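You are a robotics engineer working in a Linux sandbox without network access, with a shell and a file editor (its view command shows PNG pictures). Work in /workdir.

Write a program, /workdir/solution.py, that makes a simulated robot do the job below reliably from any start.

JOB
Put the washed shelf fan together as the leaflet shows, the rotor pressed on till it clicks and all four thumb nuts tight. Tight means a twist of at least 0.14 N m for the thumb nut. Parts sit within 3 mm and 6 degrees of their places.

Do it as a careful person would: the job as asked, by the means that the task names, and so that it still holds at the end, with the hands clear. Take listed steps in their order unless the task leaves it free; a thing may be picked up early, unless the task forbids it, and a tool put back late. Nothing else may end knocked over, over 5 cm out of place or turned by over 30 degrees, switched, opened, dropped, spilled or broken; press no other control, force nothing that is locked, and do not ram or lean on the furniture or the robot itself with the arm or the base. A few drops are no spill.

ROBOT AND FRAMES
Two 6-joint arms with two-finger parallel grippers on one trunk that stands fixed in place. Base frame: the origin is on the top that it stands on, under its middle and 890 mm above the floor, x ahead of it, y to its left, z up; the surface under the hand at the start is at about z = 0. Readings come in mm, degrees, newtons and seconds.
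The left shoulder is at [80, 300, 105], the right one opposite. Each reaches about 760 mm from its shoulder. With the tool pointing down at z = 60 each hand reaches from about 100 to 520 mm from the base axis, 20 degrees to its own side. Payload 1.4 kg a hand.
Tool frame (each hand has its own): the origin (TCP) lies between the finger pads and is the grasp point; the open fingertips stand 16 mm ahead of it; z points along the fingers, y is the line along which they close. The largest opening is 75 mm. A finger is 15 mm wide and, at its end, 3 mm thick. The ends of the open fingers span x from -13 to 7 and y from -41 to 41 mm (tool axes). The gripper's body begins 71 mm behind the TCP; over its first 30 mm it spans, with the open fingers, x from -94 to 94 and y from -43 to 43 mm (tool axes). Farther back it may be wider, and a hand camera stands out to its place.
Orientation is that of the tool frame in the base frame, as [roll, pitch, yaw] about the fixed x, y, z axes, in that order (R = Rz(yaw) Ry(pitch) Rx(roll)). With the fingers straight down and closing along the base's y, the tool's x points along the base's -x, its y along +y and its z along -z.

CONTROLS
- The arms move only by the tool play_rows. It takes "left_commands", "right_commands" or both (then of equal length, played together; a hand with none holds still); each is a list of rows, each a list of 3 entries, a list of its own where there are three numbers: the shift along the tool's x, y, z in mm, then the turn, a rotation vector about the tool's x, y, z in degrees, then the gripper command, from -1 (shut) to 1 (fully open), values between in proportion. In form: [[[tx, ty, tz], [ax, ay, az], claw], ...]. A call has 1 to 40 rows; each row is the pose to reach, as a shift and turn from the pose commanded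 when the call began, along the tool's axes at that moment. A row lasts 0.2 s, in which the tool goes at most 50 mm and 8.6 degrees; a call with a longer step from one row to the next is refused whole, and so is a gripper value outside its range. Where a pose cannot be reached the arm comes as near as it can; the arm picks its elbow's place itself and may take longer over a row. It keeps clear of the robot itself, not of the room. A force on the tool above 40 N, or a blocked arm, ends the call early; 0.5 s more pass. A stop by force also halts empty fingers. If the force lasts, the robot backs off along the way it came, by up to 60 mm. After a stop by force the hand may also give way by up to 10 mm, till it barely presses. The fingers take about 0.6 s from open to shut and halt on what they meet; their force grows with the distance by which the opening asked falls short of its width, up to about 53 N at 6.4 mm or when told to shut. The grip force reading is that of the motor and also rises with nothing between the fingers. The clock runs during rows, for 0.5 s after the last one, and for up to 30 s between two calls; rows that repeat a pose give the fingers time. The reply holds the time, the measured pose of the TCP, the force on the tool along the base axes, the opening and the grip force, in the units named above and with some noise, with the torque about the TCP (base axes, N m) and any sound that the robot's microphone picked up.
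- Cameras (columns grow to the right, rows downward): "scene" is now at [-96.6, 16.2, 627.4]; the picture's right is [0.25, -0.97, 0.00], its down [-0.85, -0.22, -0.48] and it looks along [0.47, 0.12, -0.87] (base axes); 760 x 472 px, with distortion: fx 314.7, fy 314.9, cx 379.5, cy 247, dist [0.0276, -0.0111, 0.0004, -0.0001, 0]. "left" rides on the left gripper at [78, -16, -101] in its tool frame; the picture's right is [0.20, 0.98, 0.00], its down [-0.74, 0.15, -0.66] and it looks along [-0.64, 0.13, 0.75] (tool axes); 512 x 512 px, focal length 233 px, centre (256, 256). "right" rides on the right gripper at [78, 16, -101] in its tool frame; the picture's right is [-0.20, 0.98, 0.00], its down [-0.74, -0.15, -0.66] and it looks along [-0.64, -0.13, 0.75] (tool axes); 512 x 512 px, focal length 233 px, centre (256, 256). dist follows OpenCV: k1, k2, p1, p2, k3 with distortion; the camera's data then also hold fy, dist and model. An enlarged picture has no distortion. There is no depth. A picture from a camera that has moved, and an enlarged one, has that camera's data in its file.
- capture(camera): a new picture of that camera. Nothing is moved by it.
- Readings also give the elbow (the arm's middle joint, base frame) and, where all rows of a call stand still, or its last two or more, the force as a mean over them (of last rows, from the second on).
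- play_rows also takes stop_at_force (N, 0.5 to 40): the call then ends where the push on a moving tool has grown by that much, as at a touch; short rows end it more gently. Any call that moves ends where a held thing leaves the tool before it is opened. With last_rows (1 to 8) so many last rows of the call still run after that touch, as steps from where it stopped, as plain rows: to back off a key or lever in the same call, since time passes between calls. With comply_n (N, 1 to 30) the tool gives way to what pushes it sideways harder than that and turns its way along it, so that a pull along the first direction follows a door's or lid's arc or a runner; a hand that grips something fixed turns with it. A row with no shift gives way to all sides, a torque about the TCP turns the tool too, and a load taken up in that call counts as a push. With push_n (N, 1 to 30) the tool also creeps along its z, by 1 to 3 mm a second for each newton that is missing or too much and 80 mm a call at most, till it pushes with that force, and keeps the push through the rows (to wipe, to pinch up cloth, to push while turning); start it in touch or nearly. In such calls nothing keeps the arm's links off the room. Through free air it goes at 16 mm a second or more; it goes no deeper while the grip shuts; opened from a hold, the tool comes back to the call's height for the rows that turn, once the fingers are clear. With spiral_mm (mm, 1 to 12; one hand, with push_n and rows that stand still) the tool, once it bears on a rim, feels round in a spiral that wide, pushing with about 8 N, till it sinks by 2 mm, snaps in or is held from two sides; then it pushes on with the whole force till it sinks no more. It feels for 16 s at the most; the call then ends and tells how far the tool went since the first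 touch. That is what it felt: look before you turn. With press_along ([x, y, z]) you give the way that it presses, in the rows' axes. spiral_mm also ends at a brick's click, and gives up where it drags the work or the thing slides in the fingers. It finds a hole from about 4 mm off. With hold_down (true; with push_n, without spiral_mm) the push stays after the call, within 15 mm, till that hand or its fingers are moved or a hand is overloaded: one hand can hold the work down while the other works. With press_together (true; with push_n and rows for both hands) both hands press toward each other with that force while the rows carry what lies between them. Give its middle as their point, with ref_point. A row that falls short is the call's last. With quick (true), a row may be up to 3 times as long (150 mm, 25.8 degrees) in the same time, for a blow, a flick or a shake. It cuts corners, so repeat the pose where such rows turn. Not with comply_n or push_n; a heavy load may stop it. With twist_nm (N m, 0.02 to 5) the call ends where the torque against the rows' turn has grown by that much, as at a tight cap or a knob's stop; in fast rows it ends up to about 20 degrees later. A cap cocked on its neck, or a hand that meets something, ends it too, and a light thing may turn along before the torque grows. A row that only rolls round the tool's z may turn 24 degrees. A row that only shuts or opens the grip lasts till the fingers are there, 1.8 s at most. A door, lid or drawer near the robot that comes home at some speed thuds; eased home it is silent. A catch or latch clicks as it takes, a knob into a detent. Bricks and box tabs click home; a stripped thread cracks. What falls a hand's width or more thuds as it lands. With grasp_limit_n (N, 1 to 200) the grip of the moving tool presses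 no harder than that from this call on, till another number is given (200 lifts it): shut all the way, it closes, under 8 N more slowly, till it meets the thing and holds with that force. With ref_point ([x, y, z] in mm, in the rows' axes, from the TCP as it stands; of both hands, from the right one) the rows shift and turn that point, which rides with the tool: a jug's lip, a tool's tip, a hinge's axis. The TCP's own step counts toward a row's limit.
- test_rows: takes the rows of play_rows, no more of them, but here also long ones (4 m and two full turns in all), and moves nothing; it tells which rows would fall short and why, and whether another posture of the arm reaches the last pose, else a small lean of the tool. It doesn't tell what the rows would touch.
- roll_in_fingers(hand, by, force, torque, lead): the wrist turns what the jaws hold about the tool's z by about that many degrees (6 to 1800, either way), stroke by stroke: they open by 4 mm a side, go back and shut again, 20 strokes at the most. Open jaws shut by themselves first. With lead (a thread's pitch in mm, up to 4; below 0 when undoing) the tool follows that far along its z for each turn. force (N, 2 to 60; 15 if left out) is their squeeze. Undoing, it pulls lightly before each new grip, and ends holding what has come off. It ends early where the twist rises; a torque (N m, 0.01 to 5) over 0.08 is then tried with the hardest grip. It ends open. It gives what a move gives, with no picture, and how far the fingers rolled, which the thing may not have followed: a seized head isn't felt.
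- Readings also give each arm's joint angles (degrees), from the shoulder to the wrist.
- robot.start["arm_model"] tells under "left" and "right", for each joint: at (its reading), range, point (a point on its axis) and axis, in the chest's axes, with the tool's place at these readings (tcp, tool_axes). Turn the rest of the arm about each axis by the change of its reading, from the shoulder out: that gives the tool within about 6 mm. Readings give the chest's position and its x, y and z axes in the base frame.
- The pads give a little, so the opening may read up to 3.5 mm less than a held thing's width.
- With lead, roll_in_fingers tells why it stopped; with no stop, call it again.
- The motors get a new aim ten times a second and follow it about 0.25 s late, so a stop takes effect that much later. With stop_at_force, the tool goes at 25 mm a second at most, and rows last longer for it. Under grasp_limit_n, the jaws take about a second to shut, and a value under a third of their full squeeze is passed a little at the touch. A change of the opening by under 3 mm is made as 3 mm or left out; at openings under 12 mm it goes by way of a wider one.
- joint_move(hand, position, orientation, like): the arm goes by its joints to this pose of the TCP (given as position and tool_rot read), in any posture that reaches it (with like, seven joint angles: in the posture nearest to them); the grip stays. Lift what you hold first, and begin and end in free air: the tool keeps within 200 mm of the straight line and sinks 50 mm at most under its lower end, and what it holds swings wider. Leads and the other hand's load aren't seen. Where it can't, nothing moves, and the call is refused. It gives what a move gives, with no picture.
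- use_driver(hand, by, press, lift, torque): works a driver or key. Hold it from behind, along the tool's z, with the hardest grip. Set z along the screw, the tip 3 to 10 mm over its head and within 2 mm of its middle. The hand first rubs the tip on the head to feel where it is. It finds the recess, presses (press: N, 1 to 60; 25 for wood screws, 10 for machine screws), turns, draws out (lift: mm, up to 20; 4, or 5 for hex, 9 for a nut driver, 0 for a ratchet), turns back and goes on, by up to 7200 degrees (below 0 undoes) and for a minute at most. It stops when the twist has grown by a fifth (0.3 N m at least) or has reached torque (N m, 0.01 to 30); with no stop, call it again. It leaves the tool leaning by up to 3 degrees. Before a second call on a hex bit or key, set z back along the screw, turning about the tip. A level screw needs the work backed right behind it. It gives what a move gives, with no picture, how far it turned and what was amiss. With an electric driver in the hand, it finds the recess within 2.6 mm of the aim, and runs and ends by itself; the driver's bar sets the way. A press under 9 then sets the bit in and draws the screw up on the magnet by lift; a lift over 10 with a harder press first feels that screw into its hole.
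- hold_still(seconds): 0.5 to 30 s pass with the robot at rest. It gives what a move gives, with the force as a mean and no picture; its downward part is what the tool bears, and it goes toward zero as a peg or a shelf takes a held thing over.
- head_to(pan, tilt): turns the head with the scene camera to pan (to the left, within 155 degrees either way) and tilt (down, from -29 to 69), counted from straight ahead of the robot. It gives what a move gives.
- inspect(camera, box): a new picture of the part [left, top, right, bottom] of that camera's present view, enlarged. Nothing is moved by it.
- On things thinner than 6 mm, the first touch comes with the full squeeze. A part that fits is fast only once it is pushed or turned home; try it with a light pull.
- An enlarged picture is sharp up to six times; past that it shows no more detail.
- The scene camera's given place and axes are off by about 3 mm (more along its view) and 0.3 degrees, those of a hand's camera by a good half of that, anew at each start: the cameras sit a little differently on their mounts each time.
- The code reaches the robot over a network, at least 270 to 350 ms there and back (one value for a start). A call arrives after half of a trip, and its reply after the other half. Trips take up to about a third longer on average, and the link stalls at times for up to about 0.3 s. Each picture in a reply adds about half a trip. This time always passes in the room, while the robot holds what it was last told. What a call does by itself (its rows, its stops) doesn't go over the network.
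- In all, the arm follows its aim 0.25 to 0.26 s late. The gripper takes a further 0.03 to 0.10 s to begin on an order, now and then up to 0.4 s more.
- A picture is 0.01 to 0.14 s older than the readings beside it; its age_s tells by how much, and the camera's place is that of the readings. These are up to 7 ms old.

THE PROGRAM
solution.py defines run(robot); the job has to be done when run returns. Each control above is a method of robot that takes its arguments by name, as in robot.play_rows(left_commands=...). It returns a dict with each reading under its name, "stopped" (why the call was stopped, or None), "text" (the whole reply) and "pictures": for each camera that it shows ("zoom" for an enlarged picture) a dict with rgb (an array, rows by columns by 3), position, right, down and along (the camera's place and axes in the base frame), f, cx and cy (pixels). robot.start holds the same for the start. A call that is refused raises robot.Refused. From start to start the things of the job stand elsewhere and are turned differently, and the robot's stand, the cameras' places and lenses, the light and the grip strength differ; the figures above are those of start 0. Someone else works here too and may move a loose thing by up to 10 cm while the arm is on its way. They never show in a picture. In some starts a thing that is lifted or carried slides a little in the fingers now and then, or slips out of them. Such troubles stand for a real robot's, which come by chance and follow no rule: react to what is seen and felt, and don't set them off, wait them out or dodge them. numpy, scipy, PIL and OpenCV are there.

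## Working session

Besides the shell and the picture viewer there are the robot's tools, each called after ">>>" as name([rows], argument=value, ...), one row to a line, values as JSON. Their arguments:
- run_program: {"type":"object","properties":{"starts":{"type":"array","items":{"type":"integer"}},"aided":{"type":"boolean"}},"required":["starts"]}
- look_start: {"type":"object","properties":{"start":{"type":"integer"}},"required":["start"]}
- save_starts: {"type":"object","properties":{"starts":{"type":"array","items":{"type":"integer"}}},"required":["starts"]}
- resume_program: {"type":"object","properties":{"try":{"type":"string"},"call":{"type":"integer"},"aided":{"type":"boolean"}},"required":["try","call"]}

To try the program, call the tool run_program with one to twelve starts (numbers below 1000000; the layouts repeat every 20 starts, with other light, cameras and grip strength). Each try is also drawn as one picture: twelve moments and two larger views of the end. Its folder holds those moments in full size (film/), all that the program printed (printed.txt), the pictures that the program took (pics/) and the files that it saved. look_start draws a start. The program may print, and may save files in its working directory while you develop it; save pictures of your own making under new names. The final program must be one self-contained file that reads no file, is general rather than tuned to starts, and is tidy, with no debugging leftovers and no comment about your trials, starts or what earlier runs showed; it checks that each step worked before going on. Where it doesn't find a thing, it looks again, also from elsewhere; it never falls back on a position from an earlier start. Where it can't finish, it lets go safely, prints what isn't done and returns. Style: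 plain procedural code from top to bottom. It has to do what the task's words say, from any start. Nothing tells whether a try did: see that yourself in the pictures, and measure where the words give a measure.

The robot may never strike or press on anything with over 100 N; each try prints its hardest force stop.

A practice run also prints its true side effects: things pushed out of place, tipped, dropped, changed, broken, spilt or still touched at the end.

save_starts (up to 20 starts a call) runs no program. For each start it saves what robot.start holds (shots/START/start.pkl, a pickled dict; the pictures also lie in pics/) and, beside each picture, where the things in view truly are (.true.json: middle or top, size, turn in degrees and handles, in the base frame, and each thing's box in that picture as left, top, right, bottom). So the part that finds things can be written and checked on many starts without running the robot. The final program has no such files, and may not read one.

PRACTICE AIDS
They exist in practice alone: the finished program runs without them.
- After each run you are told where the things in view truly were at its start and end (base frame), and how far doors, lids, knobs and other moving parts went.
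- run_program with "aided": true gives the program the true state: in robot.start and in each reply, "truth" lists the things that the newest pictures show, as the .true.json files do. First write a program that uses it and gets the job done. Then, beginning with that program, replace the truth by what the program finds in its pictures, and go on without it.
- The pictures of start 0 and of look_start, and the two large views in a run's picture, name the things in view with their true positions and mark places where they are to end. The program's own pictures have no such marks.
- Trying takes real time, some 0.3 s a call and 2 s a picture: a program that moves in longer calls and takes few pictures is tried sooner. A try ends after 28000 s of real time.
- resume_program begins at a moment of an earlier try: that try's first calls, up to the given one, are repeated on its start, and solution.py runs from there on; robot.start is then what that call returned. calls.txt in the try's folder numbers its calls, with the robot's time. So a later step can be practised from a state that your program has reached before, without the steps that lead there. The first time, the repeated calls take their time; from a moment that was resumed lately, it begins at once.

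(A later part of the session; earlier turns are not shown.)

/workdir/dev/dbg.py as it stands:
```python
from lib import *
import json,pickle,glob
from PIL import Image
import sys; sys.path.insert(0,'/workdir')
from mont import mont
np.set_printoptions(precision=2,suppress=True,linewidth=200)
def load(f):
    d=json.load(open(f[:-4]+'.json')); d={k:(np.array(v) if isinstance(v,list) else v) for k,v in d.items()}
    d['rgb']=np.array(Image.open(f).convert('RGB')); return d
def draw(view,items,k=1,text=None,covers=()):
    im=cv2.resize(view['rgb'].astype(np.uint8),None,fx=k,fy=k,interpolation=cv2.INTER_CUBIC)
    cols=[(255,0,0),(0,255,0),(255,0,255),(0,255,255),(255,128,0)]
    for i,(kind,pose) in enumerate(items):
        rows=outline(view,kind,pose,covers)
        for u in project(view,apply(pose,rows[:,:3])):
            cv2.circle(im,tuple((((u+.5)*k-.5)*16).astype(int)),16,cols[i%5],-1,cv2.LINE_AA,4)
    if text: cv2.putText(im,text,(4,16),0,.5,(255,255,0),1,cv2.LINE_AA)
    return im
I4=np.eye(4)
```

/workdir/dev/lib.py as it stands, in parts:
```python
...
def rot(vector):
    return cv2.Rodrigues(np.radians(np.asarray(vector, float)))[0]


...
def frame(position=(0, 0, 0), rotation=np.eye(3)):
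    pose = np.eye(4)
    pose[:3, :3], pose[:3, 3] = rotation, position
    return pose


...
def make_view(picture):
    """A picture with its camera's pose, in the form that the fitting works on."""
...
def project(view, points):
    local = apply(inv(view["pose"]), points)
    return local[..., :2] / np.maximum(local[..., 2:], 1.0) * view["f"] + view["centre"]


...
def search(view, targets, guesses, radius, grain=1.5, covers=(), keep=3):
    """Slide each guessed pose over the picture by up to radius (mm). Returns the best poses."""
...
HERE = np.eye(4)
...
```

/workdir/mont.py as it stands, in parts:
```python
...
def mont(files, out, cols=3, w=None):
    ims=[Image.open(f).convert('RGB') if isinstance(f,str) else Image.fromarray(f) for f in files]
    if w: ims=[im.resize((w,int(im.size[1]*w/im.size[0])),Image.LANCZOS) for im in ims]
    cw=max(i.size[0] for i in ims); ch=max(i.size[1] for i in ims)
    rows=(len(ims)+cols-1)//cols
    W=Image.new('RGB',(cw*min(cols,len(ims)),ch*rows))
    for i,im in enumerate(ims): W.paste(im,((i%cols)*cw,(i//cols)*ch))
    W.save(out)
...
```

>>> run_program(starts=[32,33,34,35,36,37,38,39], aided=true)

```text
start 32: the program ran to its end; ended at 12 s after 13 calls; force stops 0; side effects: none; picture: runs/018_start32/film.png
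truly, at the start (base frame, mm): dust filter middle [212.0, -380.0, 18.0], turned 129.0 degrees; wire guard middle [401.0, -363.0, 20.0], turned -129.0 degrees; seven-vane rotor middle [237.0, 103.0, 27.0], turned 20.0 degrees; thumb nut middle [539.0, 102.0, 8.0], turned -170.0 degrees; thumb nut middle [199.0, -10.0, 20.0], turned -30.0 degrees; thumb nut middle [336.0, 38.0, 20.0], turned -14.0 degrees; thumb nut middle [201.0, -59.0, 20.0], turned -93.0 degrees; misting bottle middle [239.0, 363.0, 114.0], turned 170.0 degrees; fan housing middle [340.0, -130.0, 44.0], turned -90.0 degrees; fan work board middle [340.0, -130.0, 12.0], turned -90.0 degrees; fan leaflet middle [597.0, -200.0, 133.0], turned -90.0 degrees
truly, at the end (base frame, mm): dust filter middle [212.0, -380.0, 18.0], turned 129.0 degrees; wire guard middle [401.0, -363.0, 20.0], turned -129.0 degrees; seven-vane rotor middle [237.0, 103.0, 27.0], turned 20.0 degrees; thumb nut middle [539.0, 102.0, 8.0], turned -170.0 degrees; thumb nut middle [199.0, -10.0, 20.0], turned -30.0 degrees; thumb nut middle [336.0, 38.0, 20.0], turned -14.0 degrees; thumb nut middle [201.0, -59.0, 20.0], turned -93.0 degrees; misting bottle trigger middle [269.0, 358.0, 184.0], turned to -0.0 degrees (shut 0.0, open 20.0); misting bottle middle [239.0, 363.0, 114.0], turned 170.0 degrees; fan housing middle [340.0, -130.0, 44.0], turned -90.0 degrees; fan leaflet middle [597.0, -200.0, 133.0], turned -90.0 degrees; fan work board middle [340.0, -130.0, 12.0], turned -90.0 degrees
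truly, parts that move: misting bottle trigger turns from 0 (shut) to 20 (open) degrees: -0 at the start, -0 to -0 on the way, -0 at the end
dict_keys([])

start 33: the program ran to its end; ended at 13 s after 13 calls; force stops 0; side effects: none; picture: runs/018_start33/film.png
truly, at the start (base frame, mm): dust filter middle [198.0, -160.0, 18.0], turned 81.0 degrees; wire guard middle [407.0, -385.0, 19.0], turned 5.0 degrees; seven-vane rotor middle [212.0, 114.0, 27.0], turned -115.0 degrees; thumb nut middle [181.0, -65.0, 20.0], turned 13.0 degrees; thumb nut middle [231.0, -57.0, 20.0], turned -98.0 degrees; thumb nut middle [451.0, -157.0, 20.0], turned -69.0 degrees; thumb nut middle [363.0, -1.0, 20.0], turned -67.0 degrees; misting bottle trigger middle [269.0, 358.0, 184.0], turned to -0.0 degrees (shut 0.0, open 20.0); misting bottle middle [239.0, 363.0, 114.0], turned 170.0 degrees; fan housing middle [340.0, -130.0, 44.0], turned -90.0 degrees; fan work board middle [340.0, -130.0, 12.0], turned -90.0 degrees; fan leaflet middle [597.0, -200.0, 133.0], turned -90.0 degrees
truly, at the end (base frame, mm): dust filter middle [198.0, -160.0, 18.0], turned 81.0 degrees; wire guard middle [407.0, -385.0, 19.0], turned 5.0 degrees; seven-vane rotor middle [212.0, 114.0, 27.0], turned -115.0 degrees; thumb nut middle [181.0, -65.0, 20.0], turned 13.0 degrees; thumb nut middle [231.0, -57.0, 20.0], turned -98.0 degrees; thumb nut middle [451.0, -157.0, 20.0], turned -69.0 degrees; thumb nut middle [363.0, -1.0, 20.0], turned -67.0 degrees; misting bottle trigger middle [269.0, 358.0, 184.0], turned to -0.0 degrees (shut 0.0, open 20.0); misting bottle middle [239.0, 363.0, 114.0], turned 170.0 degrees; fan housing middle [340.0, -130.0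, 44.0], turned -90.0 degrees; fan leaflet middle [597.0, -200.0, 133.0], turned -90.0 degrees; fan work board middle [340.0, -130.0, 12.0], turned -90.0 degrees
truly, parts that move: misting bottle trigger turns from 0 (shut) to 20 (open) degrees: -0 at the start, -0 to -0 on the way, -0 at the end
dict_keys([])

start 34: the program ran to its end; ended at 14 s after 13 calls; force stops 0; side effects: none; picture: runs/018_start34/film.png
truly, at the start (base frame, mm): dust filter middle [220.0, -162.0, 18.0], turned 55.0 degrees; wire guard middle [422.0, -110.0, 20.0], turned -95.0 degrees; seven-vane rotor middle [203.0, 207.0, 27.0], turned 13.0 degrees; thumb nut middle [451.0, 270.0, 20.0], turned 58.0 degrees; thumb nut middle [414.0, 160.0, 20.0], turned -94.0 degrees; thumb nut middle [493.0, 277.0, 20.0], turned -46.0 degrees; thumb nut middle [384.0, 295.0, 20.0], turned 77.0 degrees; fan housing middle [340.0, 70.0, 44.0], turned -90.0 degrees; fan work board middle [340.0, 70.0, 12.0], turned -90.0 degrees; misting bottle middle [239.0, 563.0, 114.0], turned 170.0 degrees; fan leaflet middle [597.0, 0.0, 133.0], turned -90.0 degrees
truly, at the end (base frame, mm): dust filter middle [220.0, -162.0, 18.0], turned 55.0 degrees; wire guard middle [422.0, -110.0, 20.0], turned -95.0 degrees; seven-vane rotor middle [203.0, 207.0, 27.0], turned 13.0 degrees; thumb nut middle [451.0, 270.0, 20.0], turned 58.0 degrees; thumb nut middle [414.0, 160.0, 20.0], turned -94.0 degrees; thumb nut middle [493.0, 277.0, 20.0], turned -46.0 degrees; thumb nut middle [384.0, 295.0, 20.0], turned 77.0 degrees; misting bottle trigger middle [269.0, 558.0, 184.0], turned to -0.0 degrees (shut 0.0, open 20.0); misting bottle middle [239.0, 563.0, 114.0], turned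 170.0 degrees; fan housing middle [340.0, 70.0, 44.0], turned -90.0 degrees
truly, parts that move: misting bottle trigger turns from 0 (shut) to 20 (open) degrees: -0 at the start, -0 to -0 on the way, -0 at the end
dict_keys([])

start 35: the program ran to its end; ended at 12 s after 12 calls; force stops 0; side effects: none; picture: runs/018_start35/film.png
truly, at the start (base frame, mm): dust filter middle [228.0, -215.0, 18.0], turned -22.0 degrees; wire guard middle [408.0, -227.0, 20.0], turned -104.0 degrees; seven-vane rotor middle [227.0, 206.0, 27.0], turned -50.0 degrees; thumb nut middle [225.0, 40.0, 20.0], turned -60.0 degrees; thumb nut middle [237.0, -13.0, 20.0], turned -167.0 degrees; thumb nut middle [365.0, 221.0, 20.0], turned 145.0 degrees; thumb nut middle [290.0, 95.0, 20.0], turned -122.0 degrees; misting bottle middle [239.0, 463.0, 114.0], turned 170.0 degrees; fan leaflet middle [597.0, -100.0, 133.0], turned -90.0 degrees; fan housing middle [340.0, -30.0, 44.0], turned -90.0 degrees; fan work board middle [340.0, -30.0, 12.0], turned -90.0 degrees
truly, at the end (base frame, mm): dust filter middle [228.0, -215.0, 18.0], turned -22.0 degrees; wire guard middle [408.0, -227.0, 20.0], turned -104.0 degrees; seven-vane rotor middle [227.0, 206.0, 27.0], turned -50.0 degrees; thumb nut middle [225.0, 40.0, 20.0], turned -60.0 degrees; thumb nut middle [237.0, -13.0, 20.0], turned -167.0 degrees; thumb nut middle [365.0, 221.0, 20.0], turned 145.0 degrees; thumb nut middle [290.0, 95.0, 20.0], turned -122.0 degrees; misting bottle trigger middle [269.0, 458.0, 184.0], turned to -0.0 degrees (shut 0.0, open 20.0); misting bottle middle [239.0, 463.0, 114.0], turned 170.0 degrees
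truly, parts that move: misting bottle trigger turns from 0 (shut) to 20 (open) degrees: -0 at the start, -0 to -0 on the way, -0 at the end
dict_keys([])

start 36: the program ran to its end; ended at 14 s after 12 calls; force stops 0; side effects: none; picture: runs/018_start36/film.png
truly, at the start (base frame, mm): dust filter middle [232.0, -185.0, 18.0], turned -165.0 degrees; wire guard middle [422.0, -210.0, 20.0], turned -95.0 degrees; seven-vane rotor middle [280.0, 195.0, 27.0], turned 139.0 degrees; thumb nut middle [249.0, 21.0, 20.0], turned -159.0 degrees; thumb nut middle [186.0, 63.0, 20.0], turned 70.0 degrees; thumb nut middle [245.0, -50.0, 20.0], turned 175.0 degrees; thumb nut middle [518.0, 187.0, 10.0], turned -86.0 degrees; misting bottle middle [239.0, 463.0, 114.0], turned 170.0 degrees; fan leaflet middle [597.0, -100.0, 133.0], turned -90.0 degrees; fan housing middle [340.0, -30.0, 44.0], turned -90.0 degrees; fan work board middle [340.0, -30.0, 12.0], turned -90.0 degrees
truly, at the end (base frame, mm): dust filter middle [232.0, -185.0, 18.0], turned -165.0 degrees; wire guard middle [422.0, -210.0, 20.0], turned -95.0 degrees; seven-vane rotor middle [280.0, 195.0, 27.0], turned 139.0 degrees; thumb nut middle [249.0, 21.0, 20.0], turned -159.0 degrees; thumb nut middle [186.0, 63.0, 20.0], turned 70.0 degrees; thumb nut middle [245.0, -50.0, 20.0], turned 175.0 degrees; thumb nut middle [518.0, 187.0, 10.0], turned -86.0 degrees; misting bottle trigger middle [269.0, 458.0, 184.0], turned to -0.0 degrees (shut 0.0, open 20.0); misting bottle middle [239.0, 463.0, 114.0], turned 170.0 degrees
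truly, parts that move: misting bottle trigger turns from 0 (shut) to 20 (open) degrees: -0 at the start, -0 to -0 on the way, -0 at the end
dict_keys([])

start 37: the program ran to its end; ended at 13 s after 12 calls; force stops 0; side effects: none; picture: runs/018_start37/film.png
truly, at the start (base frame, mm): dust filter middle [235.0, -255.0, 18.0], turned 39.0 degrees; wire guard middle [422.0, -210.0, 20.0], turned -95.0 degrees; seven-vane rotor middle [299.0, 133.0, 27.0], turned 89.0 degrees; thumb nut middle [193.0, -90.0, 20.0], turned 100.0 degrees; thumb nut middle [150.0, 140.0, 8.0], turned -106.0 degrees; thumb nut middle [196.0, 57.0, 20.0], turned 168.0 degrees; thumb nut middle [195.0, 9.0, 20.0], turned 26.0 degrees; misting bottle middle [239.0, 463.0, 114.0], turned 170.0 degrees; fan leaflet middle [597.0, -100.0, 133.0], turned -90.0 degrees; fan housing middle [340.0, -30.0, 44.0], turned -90.0 degrees; fan work board middle [340.0, -30.0, 12.0], turned -90.0 degrees
truly, at the end (base frame, mm): dust filter middle [235.0, -255.0, 18.0], turned 39.0 degrees; wire guard middle [422.0, -210.0, 20.0], turned -95.0 degrees; seven-vane rotor middle [299.0, 133.0, 27.0], turned 89.0 degrees; thumb nut middle [193.0, -90.0, 20.0], turned 100.0 degrees; thumb nut middle [150.0, 140.0, 8.0], turned -106.0 degrees; thumb nut middle [196.0, 57.0, 20.0], turned 168.0 degrees; thumb nut middle [195.0, 9.0, 20.0], turned 26.0 degrees; misting bottle trigger middle [269.0, 458.0, 184.0], turned to -0.0 degrees (shut 0.0, open 20.0); misting bottle middle [239.0, 463.0, 114.0], turned 170.0 degrees
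truly, parts that move: misting bottle trigger turns from 0 (shut) to 20 (open) degrees: -0 at the start, -0 to -0 on the way, -0 at the end
dict_keys([])

start 38: the program ran to its end; ended at 13 s after 13 calls; force stops 0; side effects: none; picture: runs/018_start38/film.png
truly, at the start (base frame, mm): dust filter middle [174.0, -89.0, 17.0], turned 92.0 degrees; wire guard middle [216.0, -331.0, 20.0], turned 117.0 degrees; seven-vane rotor middle [288.0, 137.0, 26.0], turned -71.0 degrees; thumb nut middle [486.0, 119.0, 20.0], turned 143.0 degrees; thumb nut middle [430.0, 128.0, 20.0], turned -134.0 degrees; thumb nut middle [306.0, -219.0, 20.0], turned 78.0 degrees; thumb nut middle [458.0, -107.0, 20.0], turned 126.0 degrees; misting bottle trigger middle [269.0, 358.0, 184.0], turned to -0.0 degrees (shut 0.0, open 20.0); misting bottle middle [239.0, 363.0, 114.0], turned 170.0 degrees; fan housing middle [340.0, -130.0, 44.0], turned -90.0 degrees; fan work board middle [340.0, -130.0, 12.0], turned -90.0 degrees; fan leaflet middle [597.0, -200.0, 133.0], turned -90.0 degrees
truly, at the end (base frame, mm): dust filter middle [174.0, -89.0, 17.0], turned 92.0 degrees; wire guard middle [216.0, -331.0, 20.0], turned 117.0 degrees; seven-vane rotor middle [288.0, 137.0, 26.0], turned -71.0 degrees; thumb nut middle [486.0, 119.0, 20.0], turned 143.0 degrees; thumb nut middle [430.0, 128.0, 20.0], turned -134.0 degrees; thumb nut middle [306.0, -219.0, 20.0], turned 78.0 degrees; thumb nut middle [458.0, -107.0, 20.0], turned 126.0 degrees; misting bottle trigger middle [269.0, 358.0, 184.0], turned to -0.0 degrees (shut 0.0, open 20.0); misting bottle middle [239.0, 363.0, 114.0], turned 170.0 degrees; fan housing middle [340.0, -130.0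, 44.0], turned -90.0 degrees; fan leaflet middle [597.0, -200.0, 133.0], turned -90.0 degrees; fan work board middle [340.0, -130.0, 12.0], turned -90.0 degrees
truly, parts that move: misting bottle trigger turns from 0 (shut) to 20 (open) degrees: -0 at the start, -0 to -0 on the way, -0 at the end
dict_keys([])

start 39: the program ran to its end; ended at 12 s after 12 calls; force stops 0; side effects: none; picture: runs/018_start39/film.png
truly, at the start (base frame, mm): dust filter middle [230.0, -209.0, 18.0], turned -127.0 degrees; wire guard middle [422.0, -210.0, 20.0], turned -95.0 degrees; seven-vane rotor middle [360.0, 194.0, 27.0], turned -20.0 degrees; thumb nut middle [426.0, 74.0, 20.0], turned 10.0 degrees; thumb nut middle [454.0, 225.0, 20.0], turned -95.0 degrees; thumb nut middle [250.0, 51.0, 20.0], turned -79.0 degrees; thumb nut middle [464.0, 122.0, 20.0], turned -168.0 degrees; misting bottle middle [239.0, 463.0, 114.0], turned 170.0 degrees; fan leaflet middle [597.0, -100.0, 133.0], turned -90.0 degrees; fan housing middle [340.0, -30.0, 44.0], turned -90.0 degrees; fan work board middle [340.0, -30.0, 12.0], turned -90.0 degrees
truly, at the end (base frame, mm): dust filter middle [230.0, -209.0, 18.0], turned -127.0 degrees; wire guard middle [422.0, -210.0, 20.0], turned -95.0 degrees; seven-vane rotor middle [360.0, 194.0, 27.0], turned -20.0 degrees; thumb nut middle [426.0, 74.0, 20.0], turned 10.0 degrees; thumb nut middle [454.0, 225.0, 20.0], turned -95.0 degrees; thumb nut middle [250.0, 51.0, 20.0], turned -79.0 degrees; thumb nut middle [464.0, 122.0, 20.0], turned -168.0 degrees; misting bottle trigger middle [269.0, 458.0, 184.0], turned to -0.0 degrees (shut 0.0, open 20.0); misting bottle middle [239.0, 463.0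, 114.0], turned 170.0 degrees
truly, parts that move: misting bottle trigger turns from 0 (shut) to 20 (open) degrees: -0 at the start, -0 to -0 on the way, -0 at the end
dict_keys([])
```

```bash
cd /workdir; cat mont.py; cat > dev/sv.py <<'E'
from dbg import *
def surveys():
    return {int(f.split('start')[1].split('/')[0]):f for f in sorted(glob.glob('/workdir/runs/01[78]_start*/survey.pkl'))}
def get(n): return pickle.load(open(surveys()[n],'rb'))
E
cd dev; python - <<'E'
from sv import *
ims=[get(n)['wide']['rgb'] for n in (21,22,23,26,32,38)]
print(ims[0].shape, get(21)['wide']['f'], {k:v for k,v in get(21)['wide'].items() if k!='rgb'})
Image.fromarray(np.vstack([np.hstack(ims[i:i+2]) for i in (0,2,4)])).save('/tmp/w.png')
print(get(21)['truth'][:3])
E
```

```text
import sys
from PIL import Image
def mont(files, out, cols=3, w=None):
    ims=[Image.open(f).convert('RGB') if isinstance(f,str) else Image.fromarray(f) for f in files]
    if w: ims=[im.resize((w,int(im.size[1]*w/im.size[0])),Image.LANCZOS) for im in ims]
    cw=max(i.size[0] for i in ims); ch=max(i.size[1] for i in ims)
    rows=(len(ims)+cols-1)//cols
    W=Image.new('RGB',(cw*min(cols,len(ims)),ch*rows))
    for i,im in enumerate(ims): W.paste(im,((i%cols)*cw,(i//cols)*ch))
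    W.save(out)
if __name__=='__main__':
    mont(sys.argv[4:],sys.argv[1],int(sys.argv[2]),int(sys.argv[3]) or None)
(473, 760, 3) 729.7 {'position': array([-91.2,  -0. , 630.8]), 'right': array([ 0., -1.,  0.]), 'down': array([-0.85, -0.  , -0.53]), 'along': array([ 0.53,  0.  , -0.85]), 'f': 729.7, 'cx': 379.9, 'cy': 224.5, 'age_s': 0.104}
[{'name': 'dust filter', 'centre': [219.0, -383.0, 18.0], 'size': [121.0, 121.0, 11.0], 'yaw': 34.0, 'tilt': 0, 'foot_top_z': [12.0, 23.0]}, {'name': 'wire guard', 'centre': [422.0, -310.0, 20.0], 'size': [120.0, 120.0, 17.0], 'yaw': -95.0, 'tilt': 0, 'foot_top_z': [12.0, 28.0]}, {'name': 'seven-vane rotor', 'centre': [325.0, 138.0, 25.0], 'size': [108.0, 107.0, 30.0], 'yaw': -172.0, 'tilt': 14, 'foot_top_z': [-4.0, 55.0]}]
```

View /tmp/w.png

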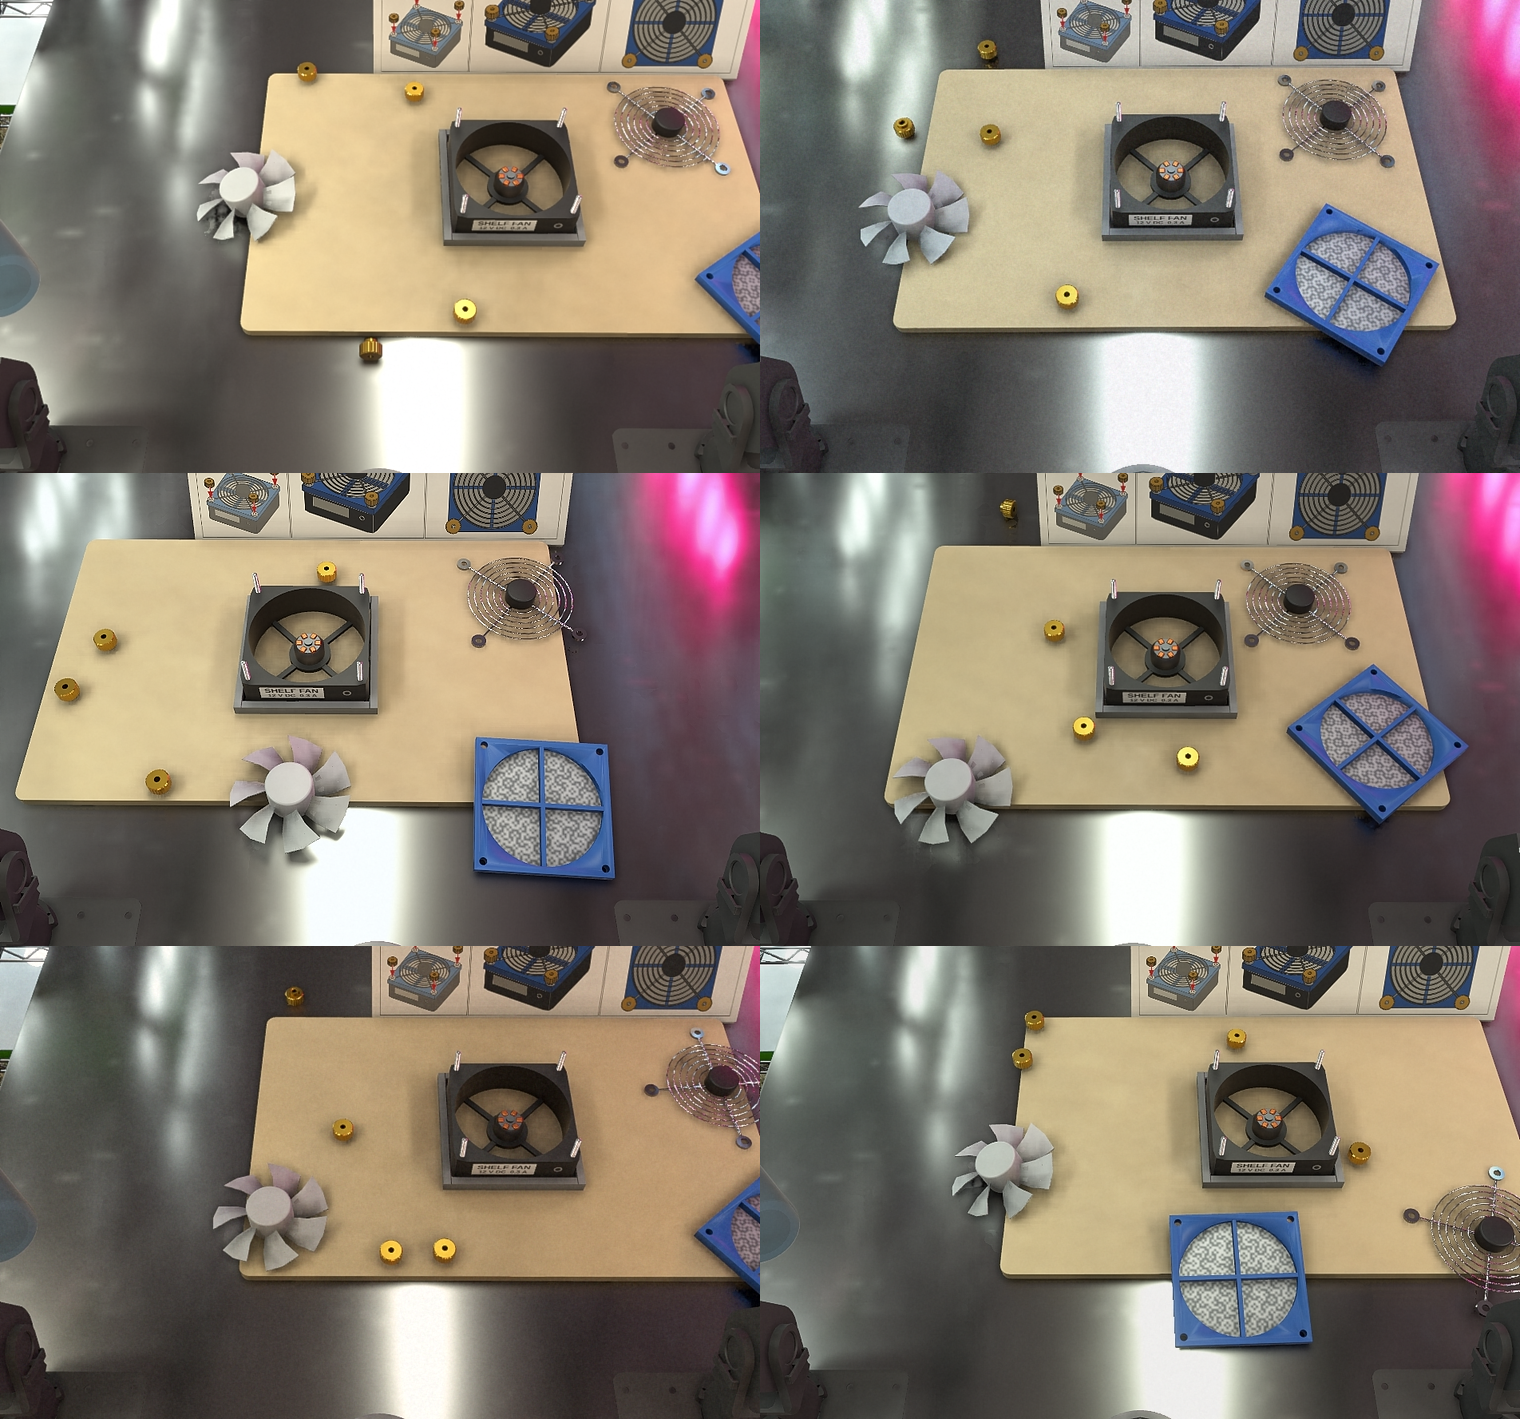

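```bash
cd /workdir/dev; python - <<'E'
from sv import *
ims=[]
for n in surveys():
    s=get(n)
    for k,t,p in s['zooms']:
        if k=='nut':
            v=make_view(p); c=project(v,np.array(t['centre'])).astype(int)
            im=np.ascontiguousarray(p['rgb'][c[1]-48:c[1]+48,c[0]-48:c[0]+48])
            cv2.putText(im,f"{n} {t['tilt']}",(1,10),0,.35,(255,0,0),1)
            ims.append(im)
print(len(ims),p['f'],p['rgb'].shape)
mont(ims,'/tmp/n.png',12,128)
E
```

```text
80 2119.7 (473, 760, 3)
```

View /tmp/n.png

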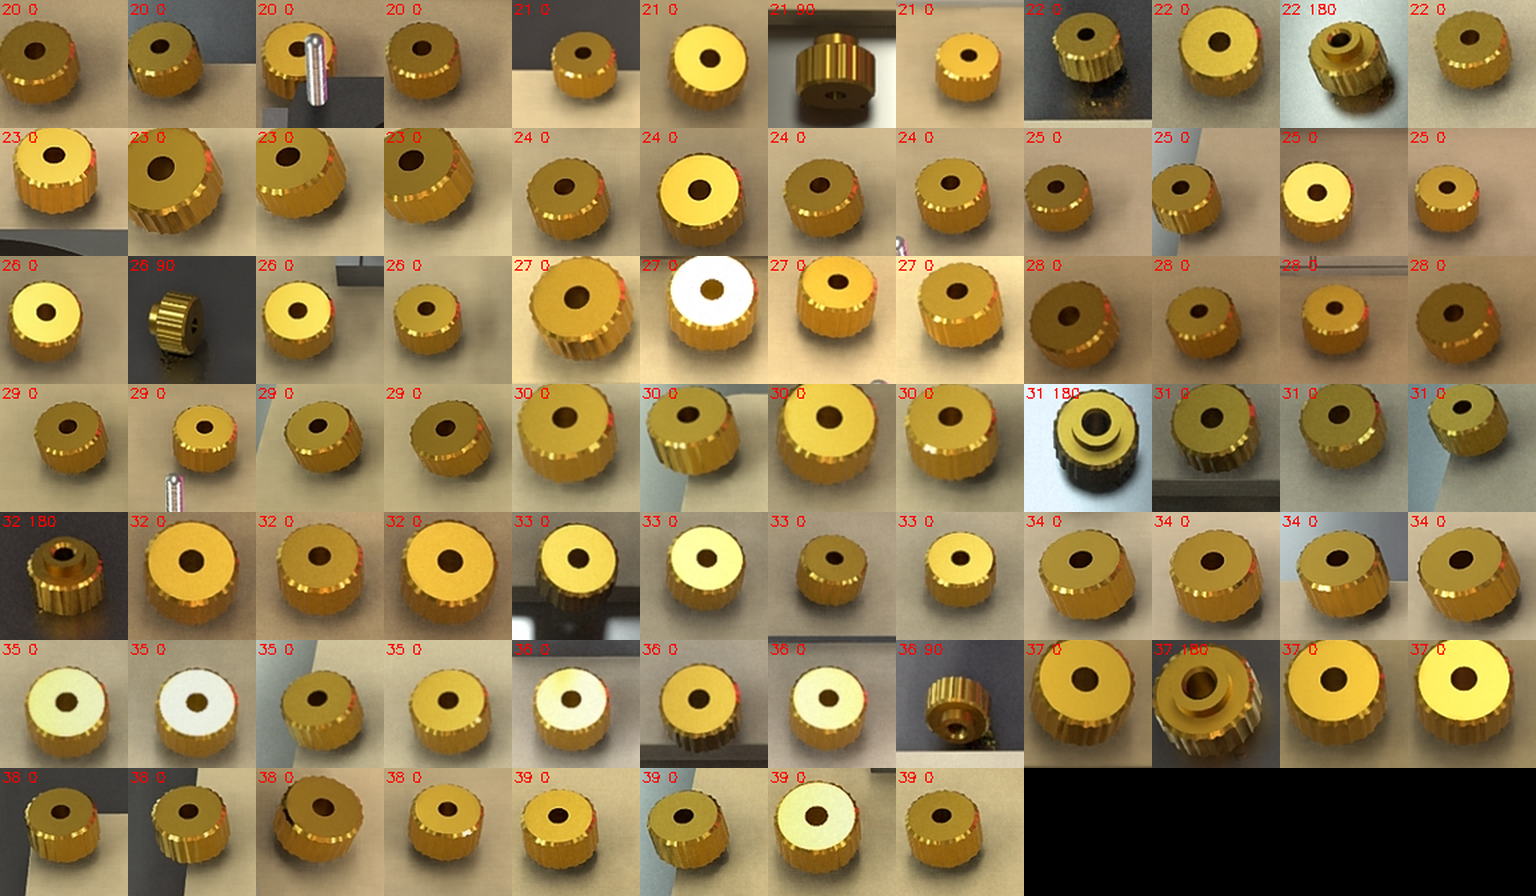

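```bash
cd /workdir/dev; cat mk.sh; cat > t10.py <<'E'
from sv import *
import time
def grid(kind,hx,hy):
    yaws=dict(housing=(0,),filter=range(0,90,15),guard=range(0,90,15),rotor=range(0,50,10))[kind]
    return [frame((x,y,12),rot(Z*a)) for x in np.arange(hx-220,hx+221,110) for y in np.arange(hy-330,hy+331,110) for a in yaws]
import lib
for n in surveys():
    s=get(n); v=make_view(s['wide']); T={k:t for k,t,p in s['zooms']}
    h=T['housing']['centre']; row=[]
    t0=time.time()
    for kind in ('housing','rotor','filter','guard'):
        g=grid(kind,330,0) if kind=='housing' else grid(kind,h[0],h[1])
        g.sort(key=lambda p:np.hypot(p[0,3]-330,p[1,3]))
        tg=[(kind,HERE)]+[('nest',HERE)]*(kind=='housing')
        f=search(v,tg,g,60,2.5,keep=40)
        keep=[]
        for p in f:
            if all(np.linalg.norm(p[:3,3]-q[:3,3])>40 for q in keep): keep.append(p)
        d=[np.hypot(*(p[:2,3]-T[kind]['centre'][:2])) for p in keep]
        i=int(np.argmin(d)); row.append(f'{kind} rank {i} d {d[i]:.0f}')
    print(n,row,round(time.time()-t0,1))
E
python t10.py
```

```text
cd /workdir/dev; cat p[0-9]*_*.py > lib.py
20 ['housing rank 0 d 7', 'rotor rank 0 d 6', 'filter rank 0 d 4', 'guard rank 2 d 6'] 2.4
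21 ['housing rank 0 d 1', 'rotor rank 0 d 4', 'filter rank 0 d 7', 'guard rank 4 d 12'] 2.3Traceback (most recent call last):
  File "/workdir/dev/t10.py", line 9, in <module>
    h=T['housing']['centre']; row=[]
      ~^^^^^^^^^^^
KeyError: 'housing'
```

```bash
cd /workdir/dev; cat >> sv.py <<'E'
HOUS={0:(290,-30),1:(340,-130),2:(340,-30),3:(340,70),4:(340,70),5:(340,-30),6:(340,-30),7:(340,-30),8:(290,20),9:(340,70),10:(340,-30),11:(340,70),12:(340,-130),13:(340,-130),14:(340,70),15:(340,-30),16:(340,-30),17:(340,-30),18:(340,-130),19:(340,-30)}
E
sed -i "s/    h=T\['housing'\]\['centre'\]; row=\[\]/    h=HOUS[n%20]; T['housing']=dict(centre=h); row=[]/" t10.py; python t10.py
```

```text
20 ['housing rank 0 d 7', 'rotor rank 0 d 6', 'filter rank 0 d 4', 'guard rank 2 d 6'] 2.4
21 ['housing rank 0 d 1', 'rotor rank 0 d 4', 'filter rank 0 d 7', 'guard rank 4 d 12'] 2.3
22 ['housing rank 0 d 6', 'rotor rank 0 d 2', 'filter rank 0 d 4', 'guard rank 3 d 2'] 2.6
23 ['housing rank 0 d 5', 'rotor rank 0 d 3', 'filter rank 0 d 1', 'guard rank 4 d 6'] 2.9
24 ['housing rank 0 d 4', 'rotor rank 0 d 6', 'filter rank 0 d 4', 'guard rank 3 d 5'] 3.0
25 ['housing rank 0 d 8', 'rotor rank 0 d 10', 'filter rank 0 d 11', 'guard rank 2 d 10'] 2.6
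26 ['housing rank 0 d 5', 'rotor rank 0 d 6', 'filter rank 0 d 6', 'guard rank 1 d 8'] 2.8
27 ['housing rank 0 d 6', 'rotor rank 0 d 2', 'filter rank 0 d 5', 'guard rank 0 d 9'] 2.6
28 ['housing rank 0 d 6', 'rotor rank 0 d 5', 'filter rank 0 d 4', 'guard rank 5 d 6'] 2.7
29 ['housing rank 0 d 5', 'rotor rank 0 d 3', 'filter rank 0 d 4', 'guard rank 3 d 2'] 2.5
30 ['housing rank 0 d 5', 'rotor rank 0 d 3', 'filter rank 0 d 4', 'guard rank 6 d 8'] 2.6
31 ['housing rank 0 d 9', 'rotor rank 0 d 6', 'filter rank 0 d 4', 'guard rank 0 d 6'] 2.7
32 ['housing rank 0 d 2', 'rotor rank 0 d 1', 'filter rank 0 d 5', 'guard rank 4 d 8'] 2.7
33 ['housing rank 0 d 3', 'rotor rank 0 d 0', 'filter rank 0 d 1', 'guard rank 1 d 4'] 2.7
34 ['housing rank 0 d 2', 'rotor rank 0 d 3', 'filter rank 0 d 3', 'guard rank 4 d 5'] 2.7
35 ['housing rank 0 d 5', 'rotor rank 0 d 2', 'filter rank 0 d 3', 'guard rank 0 d 5'] 2.6
36 ['housing rank 0 d 4', 'rotor rank 0 d 2', 'filter rank 0 d 2', 'guard rank 3 d 9'] 2.4
37 ['housing rank 0 d 5', 'rotor rank 0 d 3', 'filter rank 0 d 3', 'guard rank 4 d 4'] 2.4
38 ['housing rank 0 d 5', 'rotor rank 0 d 2', 'filter rank 0 d 3', 'guard rank 3 d 6'] 2.3
39 ['housing rank 0 d 3', 'rotor rank 0 d 4', 'filter rank 0 d 5', 'guard rank 4 d 9'] 2.5
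```

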